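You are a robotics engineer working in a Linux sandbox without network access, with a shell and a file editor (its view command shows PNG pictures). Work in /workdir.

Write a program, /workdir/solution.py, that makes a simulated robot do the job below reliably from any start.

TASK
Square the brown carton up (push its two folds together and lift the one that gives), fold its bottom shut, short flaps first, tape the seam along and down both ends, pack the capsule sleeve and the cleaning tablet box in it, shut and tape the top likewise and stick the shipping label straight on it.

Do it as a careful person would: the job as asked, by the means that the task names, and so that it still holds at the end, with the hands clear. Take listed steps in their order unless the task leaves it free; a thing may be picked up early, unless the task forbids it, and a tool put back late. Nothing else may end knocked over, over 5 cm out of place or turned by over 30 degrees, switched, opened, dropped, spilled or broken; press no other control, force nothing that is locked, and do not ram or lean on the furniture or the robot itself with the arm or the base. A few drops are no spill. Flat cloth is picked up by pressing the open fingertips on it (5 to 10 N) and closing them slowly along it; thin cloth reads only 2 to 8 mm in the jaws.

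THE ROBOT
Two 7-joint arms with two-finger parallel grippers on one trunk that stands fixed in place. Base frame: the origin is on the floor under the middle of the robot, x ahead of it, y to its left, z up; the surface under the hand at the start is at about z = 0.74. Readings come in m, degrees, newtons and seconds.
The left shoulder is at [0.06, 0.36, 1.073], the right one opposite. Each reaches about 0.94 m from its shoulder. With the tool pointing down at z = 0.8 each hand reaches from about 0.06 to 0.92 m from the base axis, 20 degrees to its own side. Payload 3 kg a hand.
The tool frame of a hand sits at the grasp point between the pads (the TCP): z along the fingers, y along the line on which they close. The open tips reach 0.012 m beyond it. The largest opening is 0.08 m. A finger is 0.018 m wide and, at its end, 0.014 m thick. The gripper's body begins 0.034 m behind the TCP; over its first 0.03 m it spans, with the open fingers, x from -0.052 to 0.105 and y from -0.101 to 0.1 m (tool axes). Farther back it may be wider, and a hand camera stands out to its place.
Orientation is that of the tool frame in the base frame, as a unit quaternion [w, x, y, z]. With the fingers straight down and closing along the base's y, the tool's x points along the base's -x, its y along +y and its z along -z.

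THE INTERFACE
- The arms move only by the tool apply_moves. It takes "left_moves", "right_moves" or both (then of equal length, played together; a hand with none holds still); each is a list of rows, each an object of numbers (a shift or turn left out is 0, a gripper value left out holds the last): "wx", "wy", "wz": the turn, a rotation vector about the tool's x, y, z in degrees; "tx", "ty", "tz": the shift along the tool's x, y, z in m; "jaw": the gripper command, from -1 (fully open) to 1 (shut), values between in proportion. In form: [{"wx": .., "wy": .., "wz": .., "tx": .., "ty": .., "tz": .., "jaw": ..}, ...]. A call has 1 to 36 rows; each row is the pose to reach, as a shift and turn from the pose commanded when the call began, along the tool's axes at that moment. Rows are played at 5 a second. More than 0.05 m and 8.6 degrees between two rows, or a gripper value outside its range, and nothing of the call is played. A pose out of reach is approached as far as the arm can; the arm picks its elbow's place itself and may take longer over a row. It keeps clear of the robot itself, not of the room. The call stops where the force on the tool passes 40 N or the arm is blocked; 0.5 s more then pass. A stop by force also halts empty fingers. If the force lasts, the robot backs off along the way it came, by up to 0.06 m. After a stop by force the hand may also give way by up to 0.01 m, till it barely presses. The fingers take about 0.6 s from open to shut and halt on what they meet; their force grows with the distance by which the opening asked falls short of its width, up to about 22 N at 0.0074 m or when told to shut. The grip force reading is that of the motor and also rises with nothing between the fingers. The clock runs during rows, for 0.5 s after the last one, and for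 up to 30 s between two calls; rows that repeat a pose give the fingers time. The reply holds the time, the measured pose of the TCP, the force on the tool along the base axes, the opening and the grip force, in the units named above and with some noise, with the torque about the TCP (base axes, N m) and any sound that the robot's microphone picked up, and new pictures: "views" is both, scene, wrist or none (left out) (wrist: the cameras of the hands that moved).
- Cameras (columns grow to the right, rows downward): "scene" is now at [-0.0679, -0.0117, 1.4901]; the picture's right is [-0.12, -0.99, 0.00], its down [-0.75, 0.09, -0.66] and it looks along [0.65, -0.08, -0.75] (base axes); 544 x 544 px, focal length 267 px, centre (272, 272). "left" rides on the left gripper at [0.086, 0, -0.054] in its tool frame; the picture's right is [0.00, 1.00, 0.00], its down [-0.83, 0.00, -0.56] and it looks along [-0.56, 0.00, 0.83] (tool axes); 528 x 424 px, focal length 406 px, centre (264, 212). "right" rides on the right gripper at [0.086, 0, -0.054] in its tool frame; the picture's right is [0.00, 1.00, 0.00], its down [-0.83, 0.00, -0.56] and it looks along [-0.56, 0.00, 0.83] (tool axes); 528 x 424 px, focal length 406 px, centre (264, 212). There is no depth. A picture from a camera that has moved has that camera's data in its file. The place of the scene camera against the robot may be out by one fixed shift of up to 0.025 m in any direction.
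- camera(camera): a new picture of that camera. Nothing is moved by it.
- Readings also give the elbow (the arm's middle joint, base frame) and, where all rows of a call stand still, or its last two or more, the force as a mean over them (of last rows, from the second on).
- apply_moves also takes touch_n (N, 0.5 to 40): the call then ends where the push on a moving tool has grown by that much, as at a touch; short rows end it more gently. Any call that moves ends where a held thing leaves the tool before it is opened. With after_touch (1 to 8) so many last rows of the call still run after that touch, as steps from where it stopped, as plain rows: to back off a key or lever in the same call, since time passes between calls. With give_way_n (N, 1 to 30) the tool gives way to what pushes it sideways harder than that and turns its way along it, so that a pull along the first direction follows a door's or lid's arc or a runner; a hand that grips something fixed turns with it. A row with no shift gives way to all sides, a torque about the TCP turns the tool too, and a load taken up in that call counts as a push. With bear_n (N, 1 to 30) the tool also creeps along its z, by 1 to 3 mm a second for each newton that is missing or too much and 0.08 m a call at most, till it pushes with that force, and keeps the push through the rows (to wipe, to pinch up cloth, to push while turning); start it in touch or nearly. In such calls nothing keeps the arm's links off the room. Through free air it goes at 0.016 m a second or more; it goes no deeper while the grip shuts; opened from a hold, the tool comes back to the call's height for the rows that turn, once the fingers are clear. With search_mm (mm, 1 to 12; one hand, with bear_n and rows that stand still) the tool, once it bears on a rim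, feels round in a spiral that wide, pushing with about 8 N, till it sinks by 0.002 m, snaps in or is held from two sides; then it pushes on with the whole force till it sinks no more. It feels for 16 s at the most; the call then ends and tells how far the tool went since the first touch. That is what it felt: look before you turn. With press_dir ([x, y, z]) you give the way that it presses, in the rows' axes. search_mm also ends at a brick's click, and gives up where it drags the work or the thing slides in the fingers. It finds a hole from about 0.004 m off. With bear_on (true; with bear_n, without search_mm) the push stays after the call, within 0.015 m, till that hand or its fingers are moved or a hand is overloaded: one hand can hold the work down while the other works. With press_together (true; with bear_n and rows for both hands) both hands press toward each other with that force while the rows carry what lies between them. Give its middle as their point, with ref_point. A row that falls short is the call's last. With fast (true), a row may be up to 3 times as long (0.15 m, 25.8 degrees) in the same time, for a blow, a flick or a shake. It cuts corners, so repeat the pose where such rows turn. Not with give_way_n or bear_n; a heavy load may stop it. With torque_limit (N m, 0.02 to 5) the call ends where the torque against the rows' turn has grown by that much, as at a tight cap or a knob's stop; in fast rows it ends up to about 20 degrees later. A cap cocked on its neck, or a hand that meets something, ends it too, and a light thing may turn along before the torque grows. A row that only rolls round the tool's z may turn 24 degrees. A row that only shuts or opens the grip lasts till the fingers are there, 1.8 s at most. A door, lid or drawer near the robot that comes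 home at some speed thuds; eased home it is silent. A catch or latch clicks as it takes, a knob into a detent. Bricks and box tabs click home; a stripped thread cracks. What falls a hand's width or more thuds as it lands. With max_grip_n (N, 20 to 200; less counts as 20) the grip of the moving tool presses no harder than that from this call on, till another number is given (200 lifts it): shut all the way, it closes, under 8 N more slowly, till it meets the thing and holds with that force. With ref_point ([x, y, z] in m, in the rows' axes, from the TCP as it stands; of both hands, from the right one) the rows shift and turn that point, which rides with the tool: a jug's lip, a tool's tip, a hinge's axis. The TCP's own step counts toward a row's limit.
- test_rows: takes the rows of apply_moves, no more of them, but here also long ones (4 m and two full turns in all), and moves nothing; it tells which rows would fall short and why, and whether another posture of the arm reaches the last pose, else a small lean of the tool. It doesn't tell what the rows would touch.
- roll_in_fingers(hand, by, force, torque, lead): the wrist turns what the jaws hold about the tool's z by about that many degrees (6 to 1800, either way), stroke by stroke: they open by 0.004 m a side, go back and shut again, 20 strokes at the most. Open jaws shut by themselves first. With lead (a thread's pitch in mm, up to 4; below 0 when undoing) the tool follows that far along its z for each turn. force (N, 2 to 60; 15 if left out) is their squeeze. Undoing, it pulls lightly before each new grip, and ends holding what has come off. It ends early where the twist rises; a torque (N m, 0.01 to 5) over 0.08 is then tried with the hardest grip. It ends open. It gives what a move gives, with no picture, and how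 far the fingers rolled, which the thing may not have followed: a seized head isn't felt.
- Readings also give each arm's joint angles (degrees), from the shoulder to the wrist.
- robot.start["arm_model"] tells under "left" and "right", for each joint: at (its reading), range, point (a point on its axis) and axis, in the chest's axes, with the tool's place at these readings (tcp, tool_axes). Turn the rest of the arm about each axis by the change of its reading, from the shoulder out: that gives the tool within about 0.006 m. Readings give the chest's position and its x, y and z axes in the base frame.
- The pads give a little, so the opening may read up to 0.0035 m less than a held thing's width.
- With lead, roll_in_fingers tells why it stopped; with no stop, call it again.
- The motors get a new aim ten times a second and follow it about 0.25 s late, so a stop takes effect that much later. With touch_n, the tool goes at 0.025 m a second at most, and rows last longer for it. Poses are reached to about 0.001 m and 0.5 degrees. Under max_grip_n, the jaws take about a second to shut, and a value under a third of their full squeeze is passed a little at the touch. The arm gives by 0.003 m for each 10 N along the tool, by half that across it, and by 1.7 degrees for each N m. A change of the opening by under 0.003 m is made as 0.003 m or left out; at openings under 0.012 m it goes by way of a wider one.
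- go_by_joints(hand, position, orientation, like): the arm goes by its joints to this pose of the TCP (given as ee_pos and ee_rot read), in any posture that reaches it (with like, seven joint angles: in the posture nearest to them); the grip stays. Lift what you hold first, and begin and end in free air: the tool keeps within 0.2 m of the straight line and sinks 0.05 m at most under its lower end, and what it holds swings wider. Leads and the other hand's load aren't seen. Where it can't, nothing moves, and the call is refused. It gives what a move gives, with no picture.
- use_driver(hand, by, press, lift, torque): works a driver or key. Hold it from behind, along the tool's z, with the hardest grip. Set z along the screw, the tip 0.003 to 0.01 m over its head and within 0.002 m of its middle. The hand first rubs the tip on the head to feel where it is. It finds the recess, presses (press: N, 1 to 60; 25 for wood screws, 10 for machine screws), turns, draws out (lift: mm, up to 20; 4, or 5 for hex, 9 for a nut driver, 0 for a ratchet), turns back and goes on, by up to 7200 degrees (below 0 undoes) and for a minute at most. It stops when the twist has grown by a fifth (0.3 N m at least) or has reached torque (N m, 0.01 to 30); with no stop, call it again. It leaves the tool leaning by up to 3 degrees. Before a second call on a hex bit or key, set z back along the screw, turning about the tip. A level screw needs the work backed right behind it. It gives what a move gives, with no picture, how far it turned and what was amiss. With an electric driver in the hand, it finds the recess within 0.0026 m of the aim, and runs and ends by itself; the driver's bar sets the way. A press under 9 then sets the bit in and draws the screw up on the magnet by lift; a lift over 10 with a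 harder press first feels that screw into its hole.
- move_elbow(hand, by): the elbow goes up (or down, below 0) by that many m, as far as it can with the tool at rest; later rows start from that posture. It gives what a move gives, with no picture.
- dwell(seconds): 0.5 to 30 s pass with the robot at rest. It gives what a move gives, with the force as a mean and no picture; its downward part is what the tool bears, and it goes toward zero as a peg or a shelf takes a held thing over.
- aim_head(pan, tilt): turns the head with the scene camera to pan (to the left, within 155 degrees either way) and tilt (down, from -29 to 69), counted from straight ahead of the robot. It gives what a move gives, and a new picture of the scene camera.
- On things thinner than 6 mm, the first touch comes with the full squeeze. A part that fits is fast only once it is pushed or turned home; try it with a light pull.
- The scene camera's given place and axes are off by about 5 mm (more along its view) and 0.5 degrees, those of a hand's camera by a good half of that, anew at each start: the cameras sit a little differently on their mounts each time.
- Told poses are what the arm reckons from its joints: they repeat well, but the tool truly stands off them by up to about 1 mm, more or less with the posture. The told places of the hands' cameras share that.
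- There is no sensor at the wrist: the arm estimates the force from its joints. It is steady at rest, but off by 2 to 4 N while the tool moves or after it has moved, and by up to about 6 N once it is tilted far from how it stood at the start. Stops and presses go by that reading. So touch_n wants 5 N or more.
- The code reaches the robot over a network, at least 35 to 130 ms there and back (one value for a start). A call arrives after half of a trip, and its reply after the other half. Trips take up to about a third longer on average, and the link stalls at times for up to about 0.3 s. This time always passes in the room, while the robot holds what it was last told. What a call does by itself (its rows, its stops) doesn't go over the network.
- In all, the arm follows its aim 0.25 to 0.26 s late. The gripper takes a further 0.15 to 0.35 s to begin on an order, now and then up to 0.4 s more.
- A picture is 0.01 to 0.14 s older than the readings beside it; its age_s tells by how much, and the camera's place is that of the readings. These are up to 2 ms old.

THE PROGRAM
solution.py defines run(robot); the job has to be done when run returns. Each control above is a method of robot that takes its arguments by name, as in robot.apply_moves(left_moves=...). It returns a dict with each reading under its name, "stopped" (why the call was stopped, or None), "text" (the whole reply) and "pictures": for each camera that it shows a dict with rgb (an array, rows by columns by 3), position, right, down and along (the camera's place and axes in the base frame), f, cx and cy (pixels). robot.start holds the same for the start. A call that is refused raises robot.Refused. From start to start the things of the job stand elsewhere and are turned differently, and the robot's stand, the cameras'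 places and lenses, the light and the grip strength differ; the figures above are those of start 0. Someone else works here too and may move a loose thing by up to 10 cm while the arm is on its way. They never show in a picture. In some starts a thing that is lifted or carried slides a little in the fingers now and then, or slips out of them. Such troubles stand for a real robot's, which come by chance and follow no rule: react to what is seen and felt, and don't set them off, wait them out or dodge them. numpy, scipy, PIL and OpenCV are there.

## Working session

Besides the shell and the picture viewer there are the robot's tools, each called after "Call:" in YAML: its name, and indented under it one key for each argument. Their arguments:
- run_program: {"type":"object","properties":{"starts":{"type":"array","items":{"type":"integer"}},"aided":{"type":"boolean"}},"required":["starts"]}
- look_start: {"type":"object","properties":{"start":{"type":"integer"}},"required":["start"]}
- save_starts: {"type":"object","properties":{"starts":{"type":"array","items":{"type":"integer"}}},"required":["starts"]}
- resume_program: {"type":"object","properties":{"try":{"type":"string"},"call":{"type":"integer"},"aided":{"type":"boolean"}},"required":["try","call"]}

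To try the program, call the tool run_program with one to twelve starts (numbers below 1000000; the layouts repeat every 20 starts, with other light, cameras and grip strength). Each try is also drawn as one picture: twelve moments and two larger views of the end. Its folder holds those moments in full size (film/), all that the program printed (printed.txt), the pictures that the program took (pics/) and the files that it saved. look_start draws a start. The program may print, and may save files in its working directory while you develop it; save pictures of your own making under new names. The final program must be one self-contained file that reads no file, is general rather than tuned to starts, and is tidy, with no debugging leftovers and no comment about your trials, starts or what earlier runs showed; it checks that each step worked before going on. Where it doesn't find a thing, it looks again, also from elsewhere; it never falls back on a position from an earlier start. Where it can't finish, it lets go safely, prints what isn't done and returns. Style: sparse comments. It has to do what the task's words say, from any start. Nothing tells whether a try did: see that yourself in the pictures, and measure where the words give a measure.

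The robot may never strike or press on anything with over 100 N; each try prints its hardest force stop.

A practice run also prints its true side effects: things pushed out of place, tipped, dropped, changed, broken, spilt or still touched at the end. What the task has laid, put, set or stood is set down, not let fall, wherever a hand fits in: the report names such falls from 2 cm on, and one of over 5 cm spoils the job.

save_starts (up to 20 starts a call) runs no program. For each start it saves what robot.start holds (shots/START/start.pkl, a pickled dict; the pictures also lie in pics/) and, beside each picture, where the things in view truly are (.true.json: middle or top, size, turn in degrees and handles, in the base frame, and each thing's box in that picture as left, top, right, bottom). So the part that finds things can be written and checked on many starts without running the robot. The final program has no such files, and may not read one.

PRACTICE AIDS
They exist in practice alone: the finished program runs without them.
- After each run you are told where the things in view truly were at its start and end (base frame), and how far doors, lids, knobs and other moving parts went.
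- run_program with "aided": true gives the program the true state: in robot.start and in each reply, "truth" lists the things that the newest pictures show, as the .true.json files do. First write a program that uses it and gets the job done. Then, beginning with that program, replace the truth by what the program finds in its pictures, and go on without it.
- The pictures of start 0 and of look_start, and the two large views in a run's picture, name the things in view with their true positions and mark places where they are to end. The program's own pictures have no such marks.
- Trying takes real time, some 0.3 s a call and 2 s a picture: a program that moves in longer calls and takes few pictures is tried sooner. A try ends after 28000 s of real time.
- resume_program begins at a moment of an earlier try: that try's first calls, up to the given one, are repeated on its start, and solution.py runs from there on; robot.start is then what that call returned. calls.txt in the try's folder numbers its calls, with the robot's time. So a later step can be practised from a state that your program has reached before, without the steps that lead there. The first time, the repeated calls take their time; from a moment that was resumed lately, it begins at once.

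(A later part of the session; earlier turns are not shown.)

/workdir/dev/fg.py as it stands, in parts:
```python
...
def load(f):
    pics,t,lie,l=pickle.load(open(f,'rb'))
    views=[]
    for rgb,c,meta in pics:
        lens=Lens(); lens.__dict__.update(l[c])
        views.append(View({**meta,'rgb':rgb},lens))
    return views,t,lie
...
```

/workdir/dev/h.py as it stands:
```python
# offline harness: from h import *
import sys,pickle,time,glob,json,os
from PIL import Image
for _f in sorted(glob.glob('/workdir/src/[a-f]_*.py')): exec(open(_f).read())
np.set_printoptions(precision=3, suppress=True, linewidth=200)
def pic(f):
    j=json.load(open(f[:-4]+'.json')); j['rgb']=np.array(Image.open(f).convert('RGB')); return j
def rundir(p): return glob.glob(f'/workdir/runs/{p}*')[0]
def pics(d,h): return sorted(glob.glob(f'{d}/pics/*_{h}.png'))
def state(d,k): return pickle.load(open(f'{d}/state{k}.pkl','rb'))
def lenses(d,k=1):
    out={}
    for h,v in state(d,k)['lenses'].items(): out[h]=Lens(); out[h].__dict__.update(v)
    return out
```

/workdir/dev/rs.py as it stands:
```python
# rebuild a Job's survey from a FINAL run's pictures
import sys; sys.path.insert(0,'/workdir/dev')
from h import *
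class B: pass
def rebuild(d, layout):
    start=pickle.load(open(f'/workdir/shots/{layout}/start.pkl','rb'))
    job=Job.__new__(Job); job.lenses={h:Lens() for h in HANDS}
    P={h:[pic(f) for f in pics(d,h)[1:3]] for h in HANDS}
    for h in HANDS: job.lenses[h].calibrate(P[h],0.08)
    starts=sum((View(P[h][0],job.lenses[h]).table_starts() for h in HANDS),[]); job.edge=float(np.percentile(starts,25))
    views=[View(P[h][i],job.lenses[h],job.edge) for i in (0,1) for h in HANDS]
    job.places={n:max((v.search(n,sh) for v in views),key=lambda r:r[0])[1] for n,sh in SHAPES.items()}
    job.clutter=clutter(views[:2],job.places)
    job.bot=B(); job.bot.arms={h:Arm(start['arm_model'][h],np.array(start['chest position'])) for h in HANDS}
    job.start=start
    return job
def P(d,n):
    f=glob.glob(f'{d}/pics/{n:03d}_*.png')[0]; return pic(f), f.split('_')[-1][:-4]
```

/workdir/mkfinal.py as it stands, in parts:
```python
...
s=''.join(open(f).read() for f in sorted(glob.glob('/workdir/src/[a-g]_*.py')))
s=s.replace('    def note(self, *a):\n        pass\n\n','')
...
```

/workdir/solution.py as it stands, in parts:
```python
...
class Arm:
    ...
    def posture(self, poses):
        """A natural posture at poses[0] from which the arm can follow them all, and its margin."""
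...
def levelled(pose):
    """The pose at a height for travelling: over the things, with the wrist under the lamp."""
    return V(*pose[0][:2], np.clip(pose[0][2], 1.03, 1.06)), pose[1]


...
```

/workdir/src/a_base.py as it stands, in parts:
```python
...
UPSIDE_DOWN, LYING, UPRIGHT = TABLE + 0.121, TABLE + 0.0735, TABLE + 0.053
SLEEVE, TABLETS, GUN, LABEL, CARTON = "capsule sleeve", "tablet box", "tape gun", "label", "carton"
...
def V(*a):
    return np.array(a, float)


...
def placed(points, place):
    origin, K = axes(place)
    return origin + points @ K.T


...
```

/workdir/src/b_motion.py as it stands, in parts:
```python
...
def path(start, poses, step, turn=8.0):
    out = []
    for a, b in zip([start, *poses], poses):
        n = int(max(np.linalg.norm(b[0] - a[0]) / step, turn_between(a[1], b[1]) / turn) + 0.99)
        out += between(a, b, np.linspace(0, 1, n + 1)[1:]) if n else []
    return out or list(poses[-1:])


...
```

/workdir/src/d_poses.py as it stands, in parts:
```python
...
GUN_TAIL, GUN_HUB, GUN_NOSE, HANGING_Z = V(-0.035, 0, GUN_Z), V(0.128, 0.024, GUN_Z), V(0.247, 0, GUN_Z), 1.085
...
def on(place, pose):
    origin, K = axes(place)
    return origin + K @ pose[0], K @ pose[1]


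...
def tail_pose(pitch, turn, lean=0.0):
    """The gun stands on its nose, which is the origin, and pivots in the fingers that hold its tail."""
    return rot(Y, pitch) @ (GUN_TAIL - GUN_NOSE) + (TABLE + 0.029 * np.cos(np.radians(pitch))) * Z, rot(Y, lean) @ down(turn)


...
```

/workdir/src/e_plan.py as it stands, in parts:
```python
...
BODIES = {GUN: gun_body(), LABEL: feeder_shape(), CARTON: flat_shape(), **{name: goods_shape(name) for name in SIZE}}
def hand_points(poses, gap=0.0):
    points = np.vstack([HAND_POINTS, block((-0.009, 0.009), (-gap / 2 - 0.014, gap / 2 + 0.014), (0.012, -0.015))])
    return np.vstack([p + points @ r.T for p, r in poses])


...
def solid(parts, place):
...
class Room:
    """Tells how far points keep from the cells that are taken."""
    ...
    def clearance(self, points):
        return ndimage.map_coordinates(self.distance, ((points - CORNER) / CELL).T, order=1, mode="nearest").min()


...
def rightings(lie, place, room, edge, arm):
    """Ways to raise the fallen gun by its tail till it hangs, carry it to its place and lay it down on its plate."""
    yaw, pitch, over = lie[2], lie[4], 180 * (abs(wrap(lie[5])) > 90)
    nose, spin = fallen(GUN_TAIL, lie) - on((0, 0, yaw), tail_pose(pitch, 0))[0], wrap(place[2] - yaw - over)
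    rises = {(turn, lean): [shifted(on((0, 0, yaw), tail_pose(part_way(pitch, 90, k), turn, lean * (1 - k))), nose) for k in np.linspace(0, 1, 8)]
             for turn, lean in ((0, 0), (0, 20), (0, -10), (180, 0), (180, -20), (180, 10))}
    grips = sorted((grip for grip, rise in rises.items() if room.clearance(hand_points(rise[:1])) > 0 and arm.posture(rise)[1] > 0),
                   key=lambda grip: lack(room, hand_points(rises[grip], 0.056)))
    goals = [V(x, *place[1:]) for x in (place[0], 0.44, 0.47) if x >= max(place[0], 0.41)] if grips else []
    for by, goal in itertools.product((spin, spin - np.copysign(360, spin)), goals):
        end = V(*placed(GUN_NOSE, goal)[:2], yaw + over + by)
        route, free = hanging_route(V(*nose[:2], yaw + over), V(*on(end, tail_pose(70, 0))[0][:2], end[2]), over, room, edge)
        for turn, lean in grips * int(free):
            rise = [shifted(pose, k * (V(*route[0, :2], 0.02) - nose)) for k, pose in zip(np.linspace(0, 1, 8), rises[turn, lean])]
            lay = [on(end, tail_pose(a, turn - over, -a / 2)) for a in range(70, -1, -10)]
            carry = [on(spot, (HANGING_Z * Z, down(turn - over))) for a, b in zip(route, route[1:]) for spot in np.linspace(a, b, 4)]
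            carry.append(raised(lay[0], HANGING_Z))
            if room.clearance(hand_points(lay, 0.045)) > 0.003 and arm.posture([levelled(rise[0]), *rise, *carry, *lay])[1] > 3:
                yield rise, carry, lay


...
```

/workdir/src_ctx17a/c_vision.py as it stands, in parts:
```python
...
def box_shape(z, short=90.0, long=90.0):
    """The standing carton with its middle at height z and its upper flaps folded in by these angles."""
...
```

```bash
cd /workdir; cat src/d_poses.py | sed -n 1,175p
```

```text
# Poses are (position, rotation) of a hand, in the axes of the thing that they work on.
LOOKOUT = {L: (V(0.35, 0.27, 1.25), rot(Z, -12) @ rot(Y, 12) @ down()),
           R: (V(0.35, -0.39, 1.25), rot(Z, 12) @ rot(Y, 12) @ down())}
HOME = {L: (V(0.38, 0.36, 1.06), down()), R: (V(0.38, -0.46, 1.06), down())}
ASIDE = {L: (V(0.42, 0.54, 1.06), down()), R: (V(0.42, -0.6, 1.06), down())}
GUN_GRIP, GUN_ROLLER = V(0.056, 0, 0), V(0.235, -0.033, 0)
GUN_TAIL, GUN_HUB, GUN_NOSE, HANGING_Z = V(-0.035, 0, GUN_Z), V(0.128, 0.024, GUN_Z), V(0.247, 0, GUN_Z), 1.085
GUN_TOOL = rot(Y, -17.5) @ down()
WRIST_CLEAR = (70, 25, -15, 125, 25, 0, -10), 6
ELBOW_OUT = (-90, -60, 115, 158, 120, 48, -88), 1


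def on(place, pose):
    origin, K = axes(place)
    return origin + K @ pose[0], K @ pose[1]


def raised(pose, z):
    return V(*pose[0][:2], max(z, pose[0][2])), pose[1]


def touch(at, r, toward, gap=0.0, finger=0):
    """The pose in which the fingertips' leading corner, edge or face, seen along `toward`, lies at `at`."""
    corners = np.array([r @ V(x, side * (gap / 2 + y), 0.012) for x in (-0.009, 0.009) for y in (0, 0.014)
                        for side in (-1, 1) if side * finger >= 0])
    depth = corners @ toward
    weight = np.exp((depth - depth.max()) / 0.0007)
    lead = weight @ corners / weight.sum()
    return at - lead - toward * (depth.max() - lead @ toward), r


def view_pose(h, target, distance, lean=20):
    along = unit(V(np.tan(np.radians(lean)), -0.15 * SIDE[h], -1))
    r = frame(along, Y) @ CAMERA_AXES
    return target - distance * along - r @ CAMERA_AT, r


def side_view(target, yaw):
    return target - down(yaw) @ (0.42 * CAMERA_AXES[2] + CAMERA_AT), down(yaw)


def rolled(pose, angle):
    """The hand turned about its camera's line of sight."""
    r = pose[1] @ rot(unit(CAMERA_AXES[2]), angle)
    return pose[0] + (pose[1] - r) @ CAMERA_AT, r


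def square_pose(h, a, push=0.0, press=0.003):
    """The end walls have risen by a degrees. The left hand backs one fold, the right one hooks the other."""
    fold, s = V(0, 0.17 - 0.06 * ramp(a, 30, 75), TABLE), np.radians(a)
    if h == L:
        tilt, away = 7 + 23 * ramp(a, 30, 70), ramp(a, 105, 130)
        r = rot(X, -tilt) @ down(-90)
        out = max(0, 0.012 - 0.08 / np.tan(np.radians(min(a, 105)))) + 0.1 * away
        up = 0.001 + 0.018 * np.sin(np.radians(tilt)) + 0.003 * ramp(a, 15, 30) + 0.12 * away
        return fold + V(0, out, up) - r @ V(-0.009, 0, 0.012), r
    tilt = 10 - 5 * ramp(a, 55, 85) - 5 * ramp(a, 100, 120)
    r = rot(X, tilt) @ down()
    along = -0.2 - 0.14 * np.cos(s) + push + (0.002 - push) * ramp(a, 5, 30)
    up = 0.0036 + 0.14 * np.sin(s) + (0.0035 - 0.046 * np.sin(np.radians(tilt)) - press) * ramp(a, 70, 95)
    return fold + V(0, along, up) - r @ V(0, -0.023, 0.012), r


# Quarter turns of the carton: its middle's height before and after, where it is clamped, the hands' first pitch.
FLIPS = ((LYING, UPSIDE_DOWN, V(-0.015, 0, 0.02), -30), (UPSIDE_DOWN, LYING, V(-0.03, 0, 0), -35),
         (LYING, UPRIGHT, V(-0.03, 0, 0.02), -50))


def flip_pose(h, flip, k, lift=0.0, out=-0.002):
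    before, after, grip, pitch = flip
    s, a = SIDE[h], 90 * k * (before != after)
    height = TABLE + (before - TABLE) * np.cos(np.radians(a)) + (after - TABLE) * np.sin(np.radians(a)) + lift
    r = rot(Y, pitch + a) @ rot(X, s * 28) @ frame(-s * Y, Z) @ rot(X, -10 if h == L else 14)
    return touch(rot(Y, a) @ grip + V(0, s * (HALF[1] + out), height), r, -s * Y)


def flap_pose(hinge, inward, angle, r, reach, off, gap, finger=0):
    a = np.radians(angle)
    normal = np.sin(a) * Z - np.cos(a) * inward
    return touch(hinge + reach * (np.cos(a) * Z + np.sin(a) * inward) + (0.00175 + off) * normal, r, -normal, gap, finger)


def short_pose(z, h, a, off=0.0):
    s = SIDE[h]
    r = rot(X, -s * np.interp(a, (0, 90, 135), (35, 25, 20))) @ down()
    return flap_pose(V(-0.008, s * 0.102, z + 0.0465), -s * Y, a, r, 0.038, off, 0.08, -s)


def long_pose(z, h, a, off=0.0):
    s, lean = -SIDE[h], np.interp(a, (-65, -25, 10), (0, 15, 30))
    r, hinge = rot(Y, s * lean) @ down(90 + 90 * s), V(s * 0.072, 0, z + 0.051)
    if a < -lean:
        return hinge + FLAP * rot(Y, -s * a) @ Z + r @ V(0.0105 + off, 0, 0.001), r
    return flap_pose(hinge, -s * X, a, r, np.interp(a, (40, 70), (0.058, 0.042)), off, 0.06)


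def spread_pose(z, h, a, off=0.0):
    s = -SIDE[h]
    r = rot(Y, s * np.interp(a, (30, 90), (30, 18))) @ down(90 + 90 * s)
    off += 0.013 * np.tan(np.radians(max(0, 30 - a)))
    return flap_pose(V(s * 0.072, 0, z + 0.051), s * X, a, r, np.interp(a, (30, 70), (0.058, 0.05)), off, 0.06)


def hold_pose(z, along, up):
    return touch(V(0, along, z + HALF[2] + up), rot(Z, -45) @ rot(Y, -28) @ down(), -Z, 0.06)


def gun_grasp():
    return GUN_GRIP + GUN_Z * Z, GUN_TOOL


def gun_pose(z, along, up, pitch=-85, slid=0.0):
    """The roller's axis lies over the seam at y = along, `up` above the carton's top."""
    x = rot(X, -pitch) @ -Y
    gun = np.column_stack([x, np.cross(X, x), X])
    return V(0, along, z + HALF[2] + up) + gun @ (GUN_GRIP - GUN_ROLLER - slid * X), gun @ GUN_TOOL


def gun_detour(z):
    """From the right, behind the hand that holds the flaps, to the left end wall."""
    ways = [(V(x, y, 1.065), rot(Y, a) @ GUN_TOOL) for x, y, a in ((0.12, -0.28, 45), (0.11, 0.07, 45), (0.06, 0.16, 62))]
    return ways + [gun_pose(z, 0.15, 0), gun_pose(z, 0.138, -0.045)]


def tail_pose(pitch, turn, lean=0.0):
    """The gun stands on its nose, which is the origin, and pivots in the fingers that hold its tail."""
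    return rot(Y, pitch) @ (GUN_TAIL - GUN_NOSE) + (TABLE + 0.029 * np.cos(np.radians(pitch))) * Z, rot(Y, lean) @ down(turn)


def hub_pose(turn, lean, up):
    return touch(V(0, 0, TABLE + 0.056 + up), down(turn) @ rot(Y, lean), -Z, 0.07)


def end_view(h, z):
    r = rot(X, -20 * SIDE[h]) @ down(-90 * SIDE[h])
    return V(0, SIDE[h] * HALF[1], z + 0.02) - r @ (0.2 * CAMERA_AXES[2] + CAMERA_AT), r


def grasp_pose(name, lean=28, roll=0):
    """Near the thing's rear end and leaning back from the rest of it, or more upright and nearer its middle."""
    length, _, height = SIZE[name]
    at = V((0.016 - length / 2) * lean / 28, 0, TABLE + height / 2) + rot(X, roll) @ Z * (height / 2 - 0.004)
    return at, rot(X, roll) @ rot(Y, -lean) @ down(180)


def pack_pose(side, end, z):
    return V(side * 0.023, -end * 0.035, z), rot(Y, -side * 6) @ down(-90 * end)


def pinch_pose(h, swing, at, pitch=45):
    """Fingers one above the other, pitched down along x and swung to their arm's side, with their tips at `at`."""
    r = frame(rot(Y, pitch) @ X, -SIDE[h] * Y) @ rot(Y, swing)
    return at - 0.012 * r[:, 2], r


def peel_poses(h, swing, label, pitch):
    """Up to the label's free end, bending it up as the fingers close, and off the feeder."""
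    bent = [pinch_pose(h, swing, V(-0.019, 0, LABEL_Z + 0.005 * k) - (0.02 + 1e-4 * swing) * rot(Y, k * pitch) @ X, pitch)
            for k in np.linspace(0, 1, 8)]
    before = [shifted(bent[0], up * Z - 0.04 * rot(Y, pitch) @ X) for up in (0.04, 0)]
    return [on(label, pose) for pose in before + bent + [shifted(bent[-1], V(-0.03, 0, up)) for up in (0.06, 0.16)]]


def lay_poses(h, swing, carton):
    """The label's loose end touches down, the rest is drawn out flat, and the fingers slide off it."""
    far_end = (LABEL_ACROSS, -SIDE[h] * LABEL_HALF[0], -90 * SIDE[h])
    tips = ((0.06, 0.15), (0.058, 0.085), (0.063, 0.075), (0.078, 0.055), (0.088, 0.035), (0.09, 0.02), (0.12, 0.02), (0.14, 0.12))
    return [on(carton, on(far_end, pinch_pose(h, swing, V(-back, 0, UPRIGHT + HALF[2] + up)))) for back, up in tips]


def dab_pose(h, along, up):
    s = SIDE[h]
    return touch(V(LABEL_ACROSS, s * along, UPRIGHT + HALF[2] + up), rot(X, -22 * s) @ down(-90 * s), -Z, 0.03)
```

```bash
cd /workdir; cat /tmp/bash_jobs.1000/3cbbc82ad4fe/stdout | tail -12; ps aux --sort=-%cpu | head -5
```

```text
    with Pool(2) as p: out=p.map(go,ks,1)
    for k,ok,first,log,t in out:
        if not ok or any('!' in l for l in log) or len(ks)<25 or t>25 or len(log)>3: print(k,'ok' if ok else 'DEAD',first[[0,1,2,5]].round(2),' '.join(log),'%.0fs'%t)
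    print(sum(o[1] for o in out),'of',len(out),'clean',sum(o[1] and not any('!' in l for l in o[3]) for o in out),'mean t %.1f'%np.mean([o[4] for o in out]),'moves %.1f'%np.mean([len(o[3]) for o in out]))
#!/usr/bin/env python
import glob,re
s=''.join(open(f).read() for f in sorted(glob.glob('/workdir/src/[a-g]_*.py')))
s=s.replace('    def note(self, *a):\n        pass\n\n','')
s=re.sub(r'^ *self\.note\(.*\n','',s,flags=re.M)
assert 'note' not in s
open('/workdir/solution.py','w').write(s.rstrip()+'\n'); compile(s,'s','exec'); print(len(s.splitlines()),'lines')
2
USER       PID %CPU %MEM    VSZ   RSS TTY      STAT START   TIME COMMAND
root         1  0.3  0.3  66260 14176 ?        S<Ll Jan01   2:54 /process_api --firecracker-init --addr 0.0.0.0:2024 --max-ws-buffer-size 32768 --block-local-connections --log-vsock-port 5002 --control-vsock-port 5001 --listen-vsock-port 2024 --tcp-readiness-only --auth-required
```

```bash
cd /workdir; cat /tmp/bash_jobs.1000/3cbbc82ad4fe/stdout | tail -4; ps aux --sort=-%cpu | head -4 | cut -c1-200
```

```text
s=re.sub(r'^ *self\.note\(.*\n','',s,flags=re.M)
assert 'note' not in s
open('/workdir/solution.py','w').write(s.rstrip()+'\n'); compile(s,'s','exec'); print(len(s.splitlines()),'lines')
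2
USER       PID %CPU %MEM    VSZ   RSS TTY      STAT START   TIME COMMAND
```

```bash
cd /workdir; cat > /tmp/lay.py <<'E'
import sys; sys.path.insert(0,'/workdir/dev')
from rs import *
LAY=pickle.load(open('/workdir/dev/layouts.pkl','rb'))
for k,o in enumerate(LAY):
    out=[]
    for z in (UPRIGHT,UPSIDE_DOWN):
        room=Room(o['clutter'],solid(BODIES[LABEL],o['places'][LABEL]),solid(box_shape(z,85,48),o['bench']))
        place=o['places'][GUN]
        for goal in [V(x, *place[1:]) for x in (place[0], 0.44, 0.47) if x >= max(place[0], 0.41)]:
            end=V(*placed(GUN_NOSE,goal)[:2],goal[2])
            out.append([round(1000*room.clearance(hand_points([on(end,tail_pose(a,t,-a/2)) for a in range(70,-1,-10)],0.045))) for t in (0,180)])
    print(k,place.round(2),out)
E
python /tmp/lay.py; cat /tmp/bash_jobs.1000/3cbbc82ad4fe/stdout | tail -9
```

```text
0 [ 0.47 -0.49 -0.25] [[15, 15], [15, 15]]
1 [ 0.33 -0.36  2.75] [[40, 40], [38, 38], [40, 40], [38, 38]]
2 [ 0.36 -0.52  0.  ] [[42, 42], [42, 42], [42, 42], [42, 42]]
3 [ 0.43 -0.39 -3.75] [[30, 30], [25, 25], [10, 10], [30, 30], [25, 25], [10, 10]]
4 [ 0.47 -0.39 -2.  ] [[13, 13], [13, 13]]
5 [ 0.4  -0.49  3.5 ] [[19, 19], [4, 4], [19, 19], [4, 4]]
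6 [ 0.49 -0.44 -0.5 ] [[2, 2], [2, 2]]
7 [ 0.35 -0.44  5.  ] [[0, 0], [-7, -7], [0, 0], [-7, -7]]
8 [ 0.46 -0.35  5.25] [[-7, -7], [-14, -14], [-7, -7], [-14, -14]]
9 [ 0.37 -0.46 10.5 ] [[-14, -14], [-22, -22], [-14, -14], [-22, -22]]
10 [ 0.42 -0.46 11.25] [[16, 16], [-8, -8], [-22, -22], [16, 16], [-8, -8], [-22, -22]]
11 [ 0.42 -0.51 10.75] [[16, 16], [-7, -7], [-20, -20], [16, 16], [-7, -7], [-20, -20]]
12 [ 0.52 -0.45 -0.5 ] [[-10, -10], [-10, -10]]
13 [ 0.34 -0.49 17.5 ] [[-14, -14], [-14, -14], [-14, -14], [-14, -14]]
14 [ 0.42 -0.46 10.75] [[14, 14], [-7, -7], [-21, -21], [14, 14], [-7, -7], [-21, -21]]
15 [ 0.34 -0.43  2.75] [[27, 27], [19, 19], [27, 27], [19, 19]]
16 [ 0.46 -0.33 -8.  ] [[62, 62], [62, 62], [62, 62], [61, 61]]
17 [ 0.49 -0.4  -3.  ] [[-5, -5], [-5, -5]]
18 [ 0.51 -0.49  0.  ] [[13, 13], [13, 13]]
19 [ 0.48 -0.36  4.  ] [[16, 16], [16, 16]]
    print(sum(o[1] for o in out),'of',len(out),'clean',sum(o[1] and not any('!' in l for l in o[3]) for o in out),'mean t %.1f'%np.mean([o[4] for o in out]),'moves %.1f'%np.mean([len(o[3]) for o in out]))
#!/usr/bin/env python
import glob,re
s=''.join(open(f).read() for f in sorted(glob.glob('/workdir/src/[a-g]_*.py')))
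s=s.replace('    def note(self, *a):\n        pass\n\n','')
s=re.sub(r'^ *self\.note\(.*\n','',s,flags=re.M)
assert 'note' not in s
open('/workdir/solution.py','w').write(s.rstrip()+'\n'); compile(s,'s','exec'); print(len(s.splitlines()),'lines')
2
```

```bash
cd /workdir; kill -- -$(cat /tmp/bash_jobs.1000/3cbbc82ad4fe/pid); cat > /tmp/lay.py <<'E'
import sys; sys.path.insert(0,'/workdir/dev')
from rs import *
LAY=pickle.load(open('/workdir/dev/layouts.pkl','rb'))
for k,o in enumerate(LAY):
    out=[]
    place=o['places'][GUN]
    for room in [Room(o['clutter'])]+[Room(solid(box_shape(z,85,48),o['bench'])) for z in (UPRIGHT,UPSIDE_DOWN)]:
        for goal in [V(x, *place[1:]) for x in (place[0], 0.44, 0.47) if x >= max(place[0], 0.41)][:1]:
            end=V(*placed(GUN_NOSE,goal)[:2],goal[2])
            P=hand_points([on(end,tail_pose(a,0,-a/2)) for a in range(70,-1,-10)],0.045)
            d=np.array([room.clearance(p[None]) for p in P])
            out.append((round(1000*d.min()),P[d.argmin()].round(2).tolist()))
    print(k,place.round(2),o['bench'].round(2),out[0],out[1][0],out[2][0])
E
python /tmp/lay.py
```

```text
0 [ 0.47 -0.49 -0.25] [ 0.44 -0.17 -2.  ] (15, [0.46, -0.59, 0.8]) 106 105
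1 [ 0.33 -0.36  2.75] [ 0.42 -0.05  1.  ] (40, [0.43, -0.46, 0.84]) 110 109
2 [ 0.36 -0.52  0.  ] [ 0.46 -0.17  1.  ] (42, [0.43, -0.62, 0.84]) 148 148
3 [ 0.43 -0.39 -3.75] [ 0.42 -0.07 -5.  ] (30, [0.53, -0.5, 1.03]) 112 112
4 [ 0.47 -0.39 -2.  ] [ 0.42 -0.11 -2.  ] (13, [0.46, -0.49, 0.8]) 68 68
5 [ 0.4  -0.49  3.5 ] [ 0.43 -0.1  -2.  ] (19, [0.43, -0.59, 0.8]) 190 187
6 [ 0.49 -0.44 -0.5 ] [ 0.43 -0.13 -2.  ] (2, [0.53, -0.54, 0.98]) 104 104
7 [ 0.35 -0.44  5.  ] [ 0.43 -0.12  1.  ] (0, [0.44, -0.54, 0.8]) 126 123
8 [ 0.46 -0.35  5.25] [ 0.42 -0.05 -2.  ] (-7, [0.45, -0.45, 0.8]) 99 96
9 [ 0.37 -0.46 10.5 ] [ 0.44 -0.11  4.  ] (-14, [0.4, -0.57, 0.8]) 146 144
10 [ 0.42 -0.46 11.25] [ 0.42 -0.08 -2.  ] (16, [0.43, -0.56, 0.8]) 184 177
11 [ 0.42 -0.51 10.75] [ 0.42 -0.14 -5.  ] (16, [0.43, -0.61, 0.8]) 169 158
12 [ 0.52 -0.45 -0.5 ] [ 0.43 -0.1  -2.  ] (-10, [0.51, -0.55, 0.8]) 140 140
13 [ 0.34 -0.49 17.5 ] [ 0.46 -0.13 -2.  ] (-14, [0.42, -0.6, 0.8]) 168 151
14 [ 0.42 -0.46 10.75] [ 0.42 -0.08 -2.  ] (14, [0.43, -0.56, 0.8]) 183 176
15 [ 0.34 -0.43  2.75] [ 0.46 -0.13 -2.  ] (27, [0.43, -0.53, 0.8]) 101 101
16 [ 0.46 -0.33 -8.  ] [ 0.42 -0.05 -8.  ] (66, [0.59, -0.45, 1.06]) 62 62
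17 [ 0.49 -0.4  -3.  ] [ 0.43 -0.11 -2.  ] (-5, [0.47, -0.5, 0.86]) 78 78
18 [ 0.51 -0.49  0.  ] [ 0.46 -0.14 -2.  ] (13, [0.5, -0.59, 0.8]) 141 141
19 [ 0.48 -0.36  4.  ] [ 0.42 -0.07  1.  ] (16, [0.48, -0.46, 0.8]) 88 86
```

```bash
cd /workdir; python - <<'E'
p='src/e_plan.py'; s=open(p).read()
new="            if arm.posture([levelled(rise[0]), *rise, *carry, *lay])[1] > 3:\n"
old="            if room.clearance(hand_points(lay, 0.045)) > 0.003 and arm.posture([levelled(rise[0]), *rise, *carry, *lay])[1] > 3:\n"
assert old in s
open(p,'w').write(s.replace(old,new))
E
./mkfinal.py; cp solution.py final_v5.py; python -m pyflakes solution.py 2>&1 | head; diff <(cat final_v4.py) final_v5.py | wc -l; cat dev/ends.py | head -30; ls -d runs/145_*
```

```text
1746 lines
python3.13: No module named pyflakes
228
"""python dev/ends.py OUT run_dirs... : per try, the tape's end views, the packed carton and the label"""
import sys, glob, json, os
import numpy as np
from PIL import Image, ImageDraw
rows=[]
for d in sys.argv[2:]:
    pics=[]
    for f in sorted(glob.glob(d+'/pics/*.json')):
        if 'true' in f or 'scene' in f: continue
        pics.append((f[:-5]+'.png', json.load(open(f))))
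    ends=[i for i in range(len(pics)-1) if 'left' in pics[i][0] and 'right' in pics[i+1][0]
          and pics[i][1]['along'][1]<-0.7 and pics[i+1][1]['along'][1]>0.7
          and int(os.path.basename(pics[i+1][0])[:3])-int(os.path.basename(pics[i][0])[:3])==1]
    chosen=[]
    for i in ends: chosen+=[pics[i][0],pics[i+1][0]]
    rows.append((d,chosen,pics[-1][0]))
W,H=211,170
cols=max(len(r[1]) for r in rows)+1
m=Image.new('RGB',(W*cols+100,H*len(rows)))
for y,(d,ch,last) in enumerate(rows):
    for x,f in enumerate(ch):
        im=Image.open(f).convert('RGB').rotate(180).resize((W,H),Image.LANCZOS)
        ImageDraw.Draw(im).text((3,3),d.split('start')[-1]+' '+os.path.basename(f),fill=(255,255,0)); m.paste(im,(x*W,y*H))
    im=Image.open(last).convert('RGB').crop((0,60,528,364)).resize((W+100,H),Image.LANCZOS); m.paste(im,((cols-1)*W,y*H))
m.save(sys.argv[1])
runs/145_start4000
runs/145_start4001
runs/145_start4002
runs/145_start4003
runs/145_start4004
runs/145_start4005
runs/145_start4006
runs/145_start4007
runs/145_start4008
runs/145_start4009
```

Call:
run_program:
  starts: [5002,5010,5011,5012,5013,5014,5015,5016,5017,5018]

```text
start 5002: the program ran to its end; ended at 1536 s after 626 calls; force stops 15, the hardest at 111 N; side effects: none; picture: runs/150_start5002/film.png
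truly, at the start (base frame, m): capsule sleeve middle [0.585, -0.047, 0.76], turned -64.0 degrees; brown carton inside top [0.355, -0.203, 0.813], turned -83.0 degrees; cleaning tablet box middle [0.607, -0.299, 0.757], turned 63.0 degrees; shipping label middle [0.427, 0.176, 0.815], turned -120.0 degrees; red tape gun middle [0.455, -0.5, 0.769], turned -1.0 degrees; brown carton back top flap middle [0.501, -0.326, 0.751], turned to 0.0 degrees (shut 90.0, open 0.0); label feeder middle [0.449, 0.163, 0.777], turned -120.0 degrees; brown carton back wall middle [0.416, -0.336, 0.751], turned to 178.0 degrees (shut 90.0, open 0.0); brown carton back bottom flap middle [0.33, -0.347, 0.751], turned to 0.0 degrees (shut 90.0, open 0.0); long dark post middle [0.565, 0.305, 0.832], turned -90.0 degrees; brown carton left top flap middle [0.477, -0.158, 0.748], turned to 0.0 degrees (shut 90.0, open 0.0); brown carton left wall middle [0.395, -0.168, 0.748], turned to 2.0 degrees (shut 90.0, open 0.0); brown carton front top flap middle [0.485, -0.187, 0.742], turned to 0.0 degrees (shut 90.0, open 0.0); folded orange t-shirt middle [0.472, -0.735, 0.791], turned -90.0 degrees; long dark post middle [0.565, 0.355, 0.832], turned -90.0 degrees; folded orange t-shirt middle [0.472, -0.74, 0.771], turned -89.0 degrees
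truly, at the end (base frame, m): brown carton middle [0.53, -0.111, 0.792], turned -89.0 degrees; shipping label middle [0.427, 0.175, 0.815], turned -119.0 degrees; long dark post middle [0.565, 0.355, 0.832], turned -90.0 degrees; long dark post middle [0.565, 0.305, 0.832], turned -90.0 degrees; red tape gun middle [0.451, -0.499, 0.769], turned -5.0 degrees; short pale post middle [0.565, 0.405, 0.818], turned -90.0 degrees; pale shelf middle [0.37, 0.42, 0.745], turned -90.0 degrees; short pale post middle [0.565, 0.455, 0.818], turned -90.0 degrees; brass thumb nut middle [0.485, 0.365, 0.75], turned -90.0 degrees; brass thumb nut middle [0.485, 0.31, 0.75], turned -90.0 degrees; steel collar middle [0.485, 0.425, 0.744], turned -90.0 degrees; steel collar middle [0.485, 0.475, 0.744], turned -90.0 degrees; post rack middle [0.565, 0.38, 0.758], turned -90.0 degrees; label feeder middle [0.45, 0.162, 0.777], turned -119.0 degrees; small carafe middle [0.395, 0.565, 0.774], turned -90.0 degrees; brown carton right wall middle [0.46, -0.214, 0.792], turned to 89.9 degrees (shut 90.0, open 0.0)
truly, parts that move: brown carton back top flap turns from 90 (shut) to 0 (open) degrees: 0 at the start, -111.6 to 90.3 on the way, 90.3 at the end; brown carton back wall turns from 90 (shut) to 0 (open) degrees: 178 at the start, 47.5 to 178 on the way, 90.1 at the end; brown carton back bottom flap turns from 90 (shut) to 0 (open) degrees: 0 at the start, 0 to 90.4 on the way, 90 at the end; brown carton left top flap turns from 90 (shut) to 0 (open) degrees: 0 at the start, 0 to 135.9 on the way, 90 at the end; brown carton left wall turns from 90 (shut) to 0 (open) degrees: 2 at the start, 2 to 132.5 on the way, 89.9 at the end; brown carton front top flap turns from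 90 (shut) to 0 (open) degrees: 0 at the start, -111.4 to 90.3 on the way, 90.3 at the end; brown carton front bottom flap turns from 90 (shut) to 0 (open) degrees: 0 at the start, 0 to 90.4 on the way, 90 at the end; brown carton left bottom flap turns from 90 (shut) to 0 (open) degrees: 0 at the start, 0 to 150.4 on the way, 89.7 at the end
Trouble in the step 'tape the bottom': the arm was stopped: stopped in row 5 (right hand): the held thing left the tool; the commanded pose is now the measured one
Trouble in the step 'tape the top': the arm was stopped: stopped in row 6 (right hand): the held thing left the tool; the commanded pose is now the measured one
Trouble in the step 'tape the top': the arm was stopped: stopped in row 4 (left hand): the force on the tool passed its limit at 81 N (the readings are from after the stop); the commanded pose is now the measured one
Trouble in the step 'tape the top': the arm was stopped: stopped in row 1 (left hand): the force on the tool passed its limit at 40 N (the readings are from after the stop); the commanded pose is now the measured one
Trouble in the step 'tape the top': the arm was stopped: stopped in row 4 (left hand): the force on the tool passed its limit at 111 N (the readings are from after the stop); the commanded pose is now the measured one
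Trouble in the step 'tape the top': the arm was stopped: stopped in row 4 (left hand): the force on the tool passed its limit at 103 N (the readings are from after the stop); the commanded pose is now the measured one
Trouble in the step 'tape the top': the arm was stopped: stopped in row 4 (left hand): the force on the tool passed its limit at 75 N (the readings are from after the stop); the commanded pose is now the measured one
Trouble in the step 'tape the top': the arm was stopped: stopped in row 4 (left hand): the force on the tool passed its limit at 97 N (the readings are from after the stop); the commanded pose is now the measured one
Trouble in the step 'tape the top': the arm was stopped: stopped in row 3 (left hand): the force on the tool passed its limit at 58 N (the readings are from after the stop); the commanded pose is now the measured one
Not done: tape the top; stick the label on

start 5010: the program ran to its end; ended at 923 s after 355 calls; force stops 0; side effects: capsule sleeve was let fall 2 cm into its place; cleaning tablet box was let fall 3 cm into its place; picture: runs/150_start5010/film.png
truly, at the start (base frame, m): capsule sleeve middle [0.54, 0.107, 0.76], turned -180.0 degrees; brown carton inside top [0.4, -0.05, 0.813], turned -90.0 degrees; cleaning tablet box middle [0.628, -0.133, 0.757], turned -94.0 degrees; shipping label middle [0.595, 0.21, 0.815], turned -90.0 degrees; long dark post middle [0.615, 0.405, 0.832], turned -90.0 degrees; brown carton back top flap middle [0.531, -0.19, 0.751], turned to 0.0 degrees (shut 90.0, open 0.0); long dark post middle [0.615, 0.455, 0.832], turned -90.0 degrees; red tape gun middle [0.509, -0.426, 0.769], turned 10.0 degrees; label feeder middle [0.621, 0.21, 0.777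], turned -90.0 degrees; brown carton back wall middle [0.445, -0.19, 0.751], turned to 178.0 degrees (shut 90.0, open 0.0); leaflet middle [0.819, -0.12, 0.873], turned -90.0 degrees; short pale post middle [0.615, 0.505, 0.818], turned -90.0 degrees; brown carton front top flap middle [0.531, -0.05, 0.742], turned to 0.0 degrees (shut 90.0, open 0.0); post rack middle [0.615, 0.48, 0.758], turned -90.0 degrees; brown carton back bottom flap middle [0.359, -0.19, 0.751], turned to 0.0 degrees (shut 90.0, open 0.0); short pale post middle [0.615, 0.555, 0.818], turned -90.0 degrees
truly, at the end (base frame, m): brown carton middle [0.499, -0.085, 0.792], turned -93.0 degrees; shipping label middle [0.458, -0.082, 0.845], turned -3.0 degrees; long dark post middle [0.615, 0.405, 0.832], turned -90.0 degrees; red tape gun middle [0.512, -0.422, 0.769], turned 10.0 degrees; long dark post middle [0.615, 0.455, 0.832], turned -90.0 degrees; folded orange t-shirt middle [0.522, -0.635, 0.791], turned -90.0 degrees; pale shelf middle [0.42, 0.52, 0.745], turned -90.0 degrees; folded orange t-shirt middle [0.522, -0.64, 0.771], turned -89.0 degrees; short pale post middle [0.615, 0.505, 0.818], turned -90.0 degrees; folded orange t-shirt middle [0.521, -0.633, 0.75], turned -91.0 degrees; brown carton right top flap middle [0.423, -0.147, 0.839], turned to 90.0 degrees (shut 90.0, open 0.0); brown carton right wall middle [0.421, -0.183, 0.792], turned to 89.8 degrees (shut 90.0, open 0.0); short pale post middle [0.615, 0.555, 0.818], turned -90.0 degrees; label feeder middle [0.621, 0.21, 0.777], turned -90.0 degrees; post rack middle [0.615, 0.48, 0.758], turned -90.0 degrees; small carafe middle [0.445, 0.665, 0.774], turned -90.0 degrees
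truly, parts that move: brown carton back top flap turns from 90 (shut) to 0 (open) degrees: 0 at the start, -112.2 to 90.3 on the way, 90.3 at the end; brown carton back wall turns from 90 (shut) to 0 (open) degrees: 178 at the start, 47.6 to 178 on the way, 90.2 at the end; brown carton front top flap turns from 90 (shut) to 0 (open) degrees: 0 at the start, -111.5 to 90.3 on the way, 90.3 at the end; brown carton back bottom flap turns from 90 (shut) to 0 (open) degrees: 0 at the start, 0 to 90.4 on the way, 90 at the end; brown carton left bottom flap turns from 90 (shut) to 0 (open) degrees: 0 at the start, 0 to 152.5 on the way, 89.7 at the end; brown carton left top flap turns from 90 (shut) to 0 (open) degrees: 0 at the start, 0 to 135.7 on the way, 90 at the end; brown carton left wall turns from 90 (shut) to 0 (open) degrees: 2 at the start, 2 to 132.4 on the way, 89.8 at the end; brown carton right bottom flap turns from 90 (shut) to 0 (open) degrees: -0 at the start, -0 to 90.6 on the way, 89.8 at the end
The job is done.

start 5011: the program ran to its end; ended at 926 s after 359 calls; force stops 0; side effects: capsule sleeve was let fall 2 cm into its place; picture: runs/150_start5011/film.png
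truly, at the start (base frame, m): brown carton middle [0.445, -0.1, 0.742], turned -90.0 degrees; capsule sleeve middle [0.482, 0.165, 0.76], turned -106.0 degrees; brown carton inside top [0.4, -0.1, 0.813], turned -90.0 degrees; cleaning tablet box middle [0.633, -0.168, 0.757], turned 64.0 degrees; shipping label middle [0.595, 0.16, 0.815], turned -90.0 degrees; label feeder middle [0.621, 0.16, 0.777], turned -90.0 degrees; brown carton back top flap middle [0.531, -0.24, 0.751], turned to 0.0 degrees (shut 90.0, open 0.0); red tape gun middle [0.509, -0.476, 0.769], turned 10.0 degrees; brown carton back wall middle [0.445, -0.24, 0.751], turned to 178.0 degrees (shut 90.0, open 0.0); long dark post middle [0.615, 0.355, 0.832], turned -90.0 degrees; leaflet middle [0.819, -0.17, 0.873], turned -90.0 degrees; brown carton left top flap middle [0.527, -0.07, 0.748], turned to 0.0 degrees (shut 90.0, open 0.0); brown carton left wall middle [0.445, -0.07, 0.748], turned to 2.0 degrees (shut 90.0, open 0.0); brown carton front top flap middle [0.531, -0.1, 0.742], turned to 0.0 degrees (shut 90.0, open 0.0); brown carton back bottom flap middle [0.359, -0.24, 0.751], turned to 0.0 degrees (shut 90.0, open 0.0); long dark post middle [0.615, 0.405, 0.832], turned -90.0 degrees
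truly, at the end (base frame, m): brown carton middle [0.492, -0.127, 0.792], turned -91.0 degrees; shipping label middle [0.451, -0.121, 0.845], turned -1.0 degrees; long dark post middle [0.615, 0.355, 0.832], turned -90.0 degrees; red tape gun middle [0.511, -0.473, 0.769], turned 11.0 degrees; long dark post middle [0.615, 0.405, 0.832], turned -90.0 degrees; pale shelf middle [0.42, 0.47, 0.745], turned -90.0 degrees; brown carton right top flap middle [0.419, -0.192, 0.839], turned to 90.0 degrees (shut 90.0, open 0.0); brown carton right wall middle [0.418, -0.227, 0.792], turned to 89.8 degrees (shut 90.0, open 0.0); short pale post middle [0.615, 0.455, 0.818], turned -90.0 degrees; short pale post middle [0.615, 0.505, 0.818], turned -90.0 degrees; folded orange t-shirt middle [0.522, -0.685, 0.791], turned -90.0 degrees; post rack middle [0.615, 0.43, 0.758], turned -90.0 degrees; folded orange t-shirt middle [0.522, -0.69, 0.771], turned -89.0 degrees; small carafe middle [0.445, 0.615, 0.774], turned -90.0 degrees; brown carton back top flap middle [0.384, -0.125, 0.843], turned to 90.3 degrees (shut 90.0, open 0.0); brown carton front top flap middle [0.456, -0.126, 0.843], turned to 90.3 degrees (shut 90.0, open 0.0)
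truly, parts that move: brown carton back top flap turns from 90 (shut) to 0 (open) degrees: 0 at the start, -111.2 to 90.3 on the way, 90.3 at the end; brown carton back wall turns from 90 (shut) to 0 (open) degrees: 178 at the start, 47.4 to 178 on the way, 90.2 at the end; brown carton left top flap turns from 90 (shut) to 0 (open) degrees: 0 at the start, 0 to 135.5 on the way, 90 at the end; brown carton left wall turns from 90 (shut) to 0 (open) degrees: 2 at the start, 2 to 132.6 on the way, 89.8 at the end; brown carton front top flap turns from 90 (shut) to 0 (open) degrees: 0 at the start, -111.8 to 90.3 on the way, 90.3 at the end; brown carton back bottom flap turns from 90 (shut) to 0 (open) degrees: 0 at the start, 0 to 90.4 on the way, 90 at the end; brown carton front bottom flap turns from 90 (shut) to 0 (open) degrees: 0 at the start, 0 to 90.4 on the way, 90 at the end; brown carton left bottom flap turns from 90 (shut) to 0 (open) degrees: 0 at the start, 0 to 151.1 on the way, 89.7 at the end
The job is done.

start 5012: the program ran to its end; ended at 910 s after 350 calls; force stops 0; side effects: capsule sleeve was let fall 2 cm into its place; cleaning tablet box was let fall 2 cm into its place; picture: runs/150_start5012/film.png
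truly, at the start (base frame, m): brown carton middle [0.491, 0.02, 0.742], turned -80.0 degrees; capsule sleeve middle [0.693, -0.049, 0.76], turned -76.0 degrees; brown carton inside top [0.447, 0.013, 0.813], turned -80.0 degrees; cleaning tablet box middle [0.695, -0.269, 0.757], turned 94.0 degrees; shipping label middle [0.661, 0.229, 0.815], turned -123.0 degrees; leaflet middle [0.853, -0.101, 0.873], turned -92.0 degrees; long dark post middle [0.665, 0.405, 0.832], turned -90.0 degrees; brown carton back top flap middle [0.6, -0.103, 0.751], turned to 0.0 degrees (shut 90.0, open 0.0); label feeder middle [0.683, 0.214, 0.777], turned -123.0 degrees; long dark post middle [0.665, 0.455, 0.832], turned -90.0 degrees; brown carton back wall middle [0.515, -0.118, 0.751], turned to 178.0 degrees (shut 90.0, open 0.0); brass thumb nut middle [0.585, 0.41, 0.75], turned -90.0 degrees; brown carton left wall middle [0.485, 0.05, 0.748], turned to 2.0 degrees (shut 90.0, open 0.0); red tape gun middle [0.616, -0.435, 0.769], turned -1.0 degrees; brown carton left top flap middle [0.567, 0.064, 0.748], turned to 0.0 degrees (shut 90.0, open 0.0); brown carton left bottom flap middle [0.404, 0.036, 0.748], turned to 0.0 degrees (shut 90.0, open 0.0)
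truly, at the end (base frame, m): brown carton middle [0.501, -0.08, 0.792], turned -89.0 degrees; shipping label middle [0.457, -0.082, 0.845], turned -178.0 degrees; pale shelf middle [0.47, 0.52, 0.745], turned -90.0 degrees; long dark post middle [0.665, 0.405, 0.832], turned -90.0 degrees; folded orange t-shirt middle [0.572, -0.635, 0.791], turned -90.0 degrees; long dark post middle [0.665, 0.455, 0.832], turned -90.0 degrees; brown carton right top flap middle [0.431, -0.147, 0.839], turned to 90.0 degrees (shut 90.0, open 0.0); folded orange t-shirt middle [0.572, -0.64, 0.771], turned -89.0 degrees; brown carton right wall middle [0.431, -0.183, 0.792], turned to 89.8 degrees (shut 90.0, open 0.0); red tape gun middle [0.618, -0.436, 0.769], turned -2.0 degrees; folded orange t-shirt middle [0.571, -0.633, 0.75], turned -91.0 degrees; short pale post middle [0.665, 0.555, 0.818], turned -90.0 degrees; post rack middle [0.665, 0.48, 0.758], turned -90.0 degrees; brown carton left wall middle [0.427, 0.021, 0.792], turned to 89.8 degrees (shut 90.0, open 0.0); brown carton back top flap middle [0.393, -0.082, 0.843], turned to 90.3 degrees (shut 90.0, open 0.0); brown carton left top flap middle [0.428, -0.015, 0.839], turned to 90.0 degrees (shut 90.0, open 0.0)
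truly, parts that move: brown carton back top flap turns from 90 (shut) to 0 (open) degrees: 0 at the start, -112.2 to 90.3 on the way, 90.3 at the end; brown carton back wall turns from 90 (shut) to 0 (open) degrees: 178 at the start, 48 to 178 on the way, 90.2 at the end; brown carton left wall turns from 90 (shut) to 0 (open) degrees: 2 at the start, 2 to 132 on the way, 89.8 at the end; brown carton left top flap turns from 90 (shut) to 0 (open) degrees: 0 at the start, 0 to 135.6 on the way, 90 at the end; brown carton left bottom flap turns from 90 (shut) to 0 (open) degrees: 0 at the start, 0 to 150.6 on the way, 89.7 at the end; brown carton front top flap turns from 90 (shut) to 0 (open) degrees: 0 at the start, -111.2 to 90.3 on the way, 90.3 at the end; brown carton back bottom flap turns from 90 (shut) to 0 (open) degrees: 0 at the start, -0.2 to 90.4 on the way, 90 at the end; brown carton front bottom flap turns from 90 (shut) to 0 (open) degrees: 0 at the start, -0.3 to 90.4 on the way, 90 at the end
The job is done.

start 5013: the program ran to its end; ended at 1000 s after 390 calls; force stops 0; side effects: none; picture: runs/150_start5013/film.png
truly, at the start (base frame, m): capsule sleeve middle [0.613, -0.055, 0.76], turned -119.0 degrees; brown carton inside top [0.347, -0.037, 0.813], turned -100.0 degrees; cleaning tablet box middle [0.622, -0.233, 0.757], turned -96.0 degrees; shipping label middle [0.516, 0.185, 0.815], turned -80.0 degrees; brown carton back top flap middle [0.451, -0.198, 0.751], turned to 0.0 degrees (shut 90.0, open 0.0); brown carton back wall middle [0.366, -0.182, 0.751], turned to 178.0 degrees (shut 90.0, open 0.0); red tape gun middle [0.429, -0.45, 0.769], turned 16.0 degrees; label feeder middle [0.542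, 0.19, 0.777], turned -80.0 degrees; long dark post middle [0.565, 0.355, 0.832], turned -90.0 degrees; brown carton front top flap middle [0.476, -0.06, 0.742], turned to 0.0 degrees (shut 90.0, open 0.0); brown carton back bottom flap middle [0.281, -0.167, 0.751], turned to 0.0 degrees (shut 90.0, open 0.0); brown carton left top flap middle [0.478, -0.03, 0.748], turned to 0.0 degrees (shut 90.0, open 0.0); long dark post middle [0.565, 0.405, 0.832], turned -90.0 degrees; leaflet middle [0.802, -0.075, 0.873], turned -85.0 degrees; brown carton left wall middle [0.397, -0.015, 0.748], turned to 2.0 degrees (shut 90.0, open 0.0); brown carton front bottom flap middle [0.306, -0.029, 0.742], turned to 0.0 degrees (shut 90.0, open 0.0)
truly, at the end (base frame, m): brown carton middle [0.505, -0.139, 0.792], turned -89.0 degrees; shipping label middle [0.46, -0.138, 0.845], turned 2.0 degrees; long dark post middle [0.565, 0.355, 0.832], turned -90.0 degrees; long dark post middle [0.565, 0.405, 0.832], turned -90.0 degrees; red tape gun middle [0.436, -0.453, 0.769], turned 16.0 degrees; short pale post middle [0.565, 0.455, 0.818], turned -90.0 degrees; brass thumb nut middle [0.485, 0.36, 0.75], turned -90.0 degrees; brass thumb nut middle [0.485, 0.415, 0.75], turned -90.0 degrees; pale shelf middle [0.37, 0.47, 0.745], turned -90.0 degrees; brown carton right top flap middle [0.435, -0.207, 0.839], turned to 90.0 degrees (shut 90.0, open 0.0); short pale post middle [0.565, 0.505, 0.818], turned -90.0 degrees; brown carton right wall middle [0.435, -0.243, 0.792], turned to 89.8 degrees (shut 90.0, open 0.0); folded orange t-shirt middle [0.472, -0.685, 0.791], turned -90.0 degrees; post rack middle [0.565, 0.43, 0.758], turned -90.0 degrees; label feeder middle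 [0.542, 0.19, 0.777], turned -80.0 degrees; folded orange t-shirt middle [0.472, -0.69, 0.771], turned -89.0 degrees
truly, parts that move: brown carton back top flap turns from 90 (shut) to 0 (open) degrees: 0 at the start, -111.9 to 90.3 on the way, 90.3 at the end; brown carton back wall turns from 90 (shut) to 0 (open) degrees: 178 at the start, 48 to 178 on the way, 90.2 at the end; brown carton front top flap turns from 90 (shut) to 0 (open) degrees: 0 at the start, -109.8 to 90.3 on the way, 90.3 at the end; brown carton back bottom flap turns from 90 (shut) to 0 (open) degrees: 0 at the start, 0 to 90.4 on the way, 90 at the end; brown carton left top flap turns from 90 (shut) to 0 (open) degrees: 0 at the start, 0 to 135.7 on the way, 90 at the end; brown carton left wall turns from 90 (shut) to 0 (open) degrees: 2 at the start, 2 to 132 on the way, 89.8 at the end; brown carton front bottom flap turns from 90 (shut) to 0 (open) degrees: 0 at the start, 0 to 90.4 on the way, 90 at the end; brown carton right top flap turns from 90 (shut) to 0 (open) degrees: -0 at the start, -0.4 to 90 on the way, 90 at the end
The job is done.

start 5014: the program ran to its end; ended at 916 s after 361 calls; force stops 0; side effects: cleaning tablet box was let fall 3 cm into its place; picture: runs/150_start5014/film.png
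truly, at the start (base frame, m): capsule sleeve middle [0.65, -0.02, 0.76], turned -87.0 degrees; brown carton inside top [0.4, -0.05, 0.813], turned -90.0 degrees; cleaning tablet box middle [0.61, -0.207, 0.757], turned 77.0 degrees; shipping label middle [0.595, 0.21, 0.815], turned -90.0 degrees; label feeder middle [0.621, 0.21, 0.777], turned -90.0 degrees; red tape gun middle [0.509, -0.426, 0.769], turned 10.0 degrees; brown carton back top flap middle [0.531, -0.19, 0.751], turned to 0.0 degrees (shut 90.0, open 0.0); brown carton back wall middle [0.445, -0.19, 0.751], turned to 178.0 degrees (shut 90.0, open 0.0); long dark post middle [0.615, 0.405, 0.832], turned -90.0 degrees; brown carton back bottom flap middle [0.359, -0.19, 0.751], turned to 0.0 degrees (shut 90.0, open 0.0); brown carton left top flap middle [0.527, -0.02, 0.748], turned to 0.0 degrees (shut 90.0, open 0.0); long dark post middle [0.615, 0.455, 0.832], turned -90.0 degrees; brown carton front top flap middle [0.531, -0.05, 0.742], turned to 0.0 degrees (shut 90.0, open 0.0); brown carton left wall middle [0.445, -0.02, 0.748], turned to 2.0 degrees (shut 90.0, open 0.0); brass thumb nut middle [0.535, 0.41, 0.75], turned -90.0 degrees; leaflet middle [0.819, -0.12, 0.873], turned -90.0 degrees
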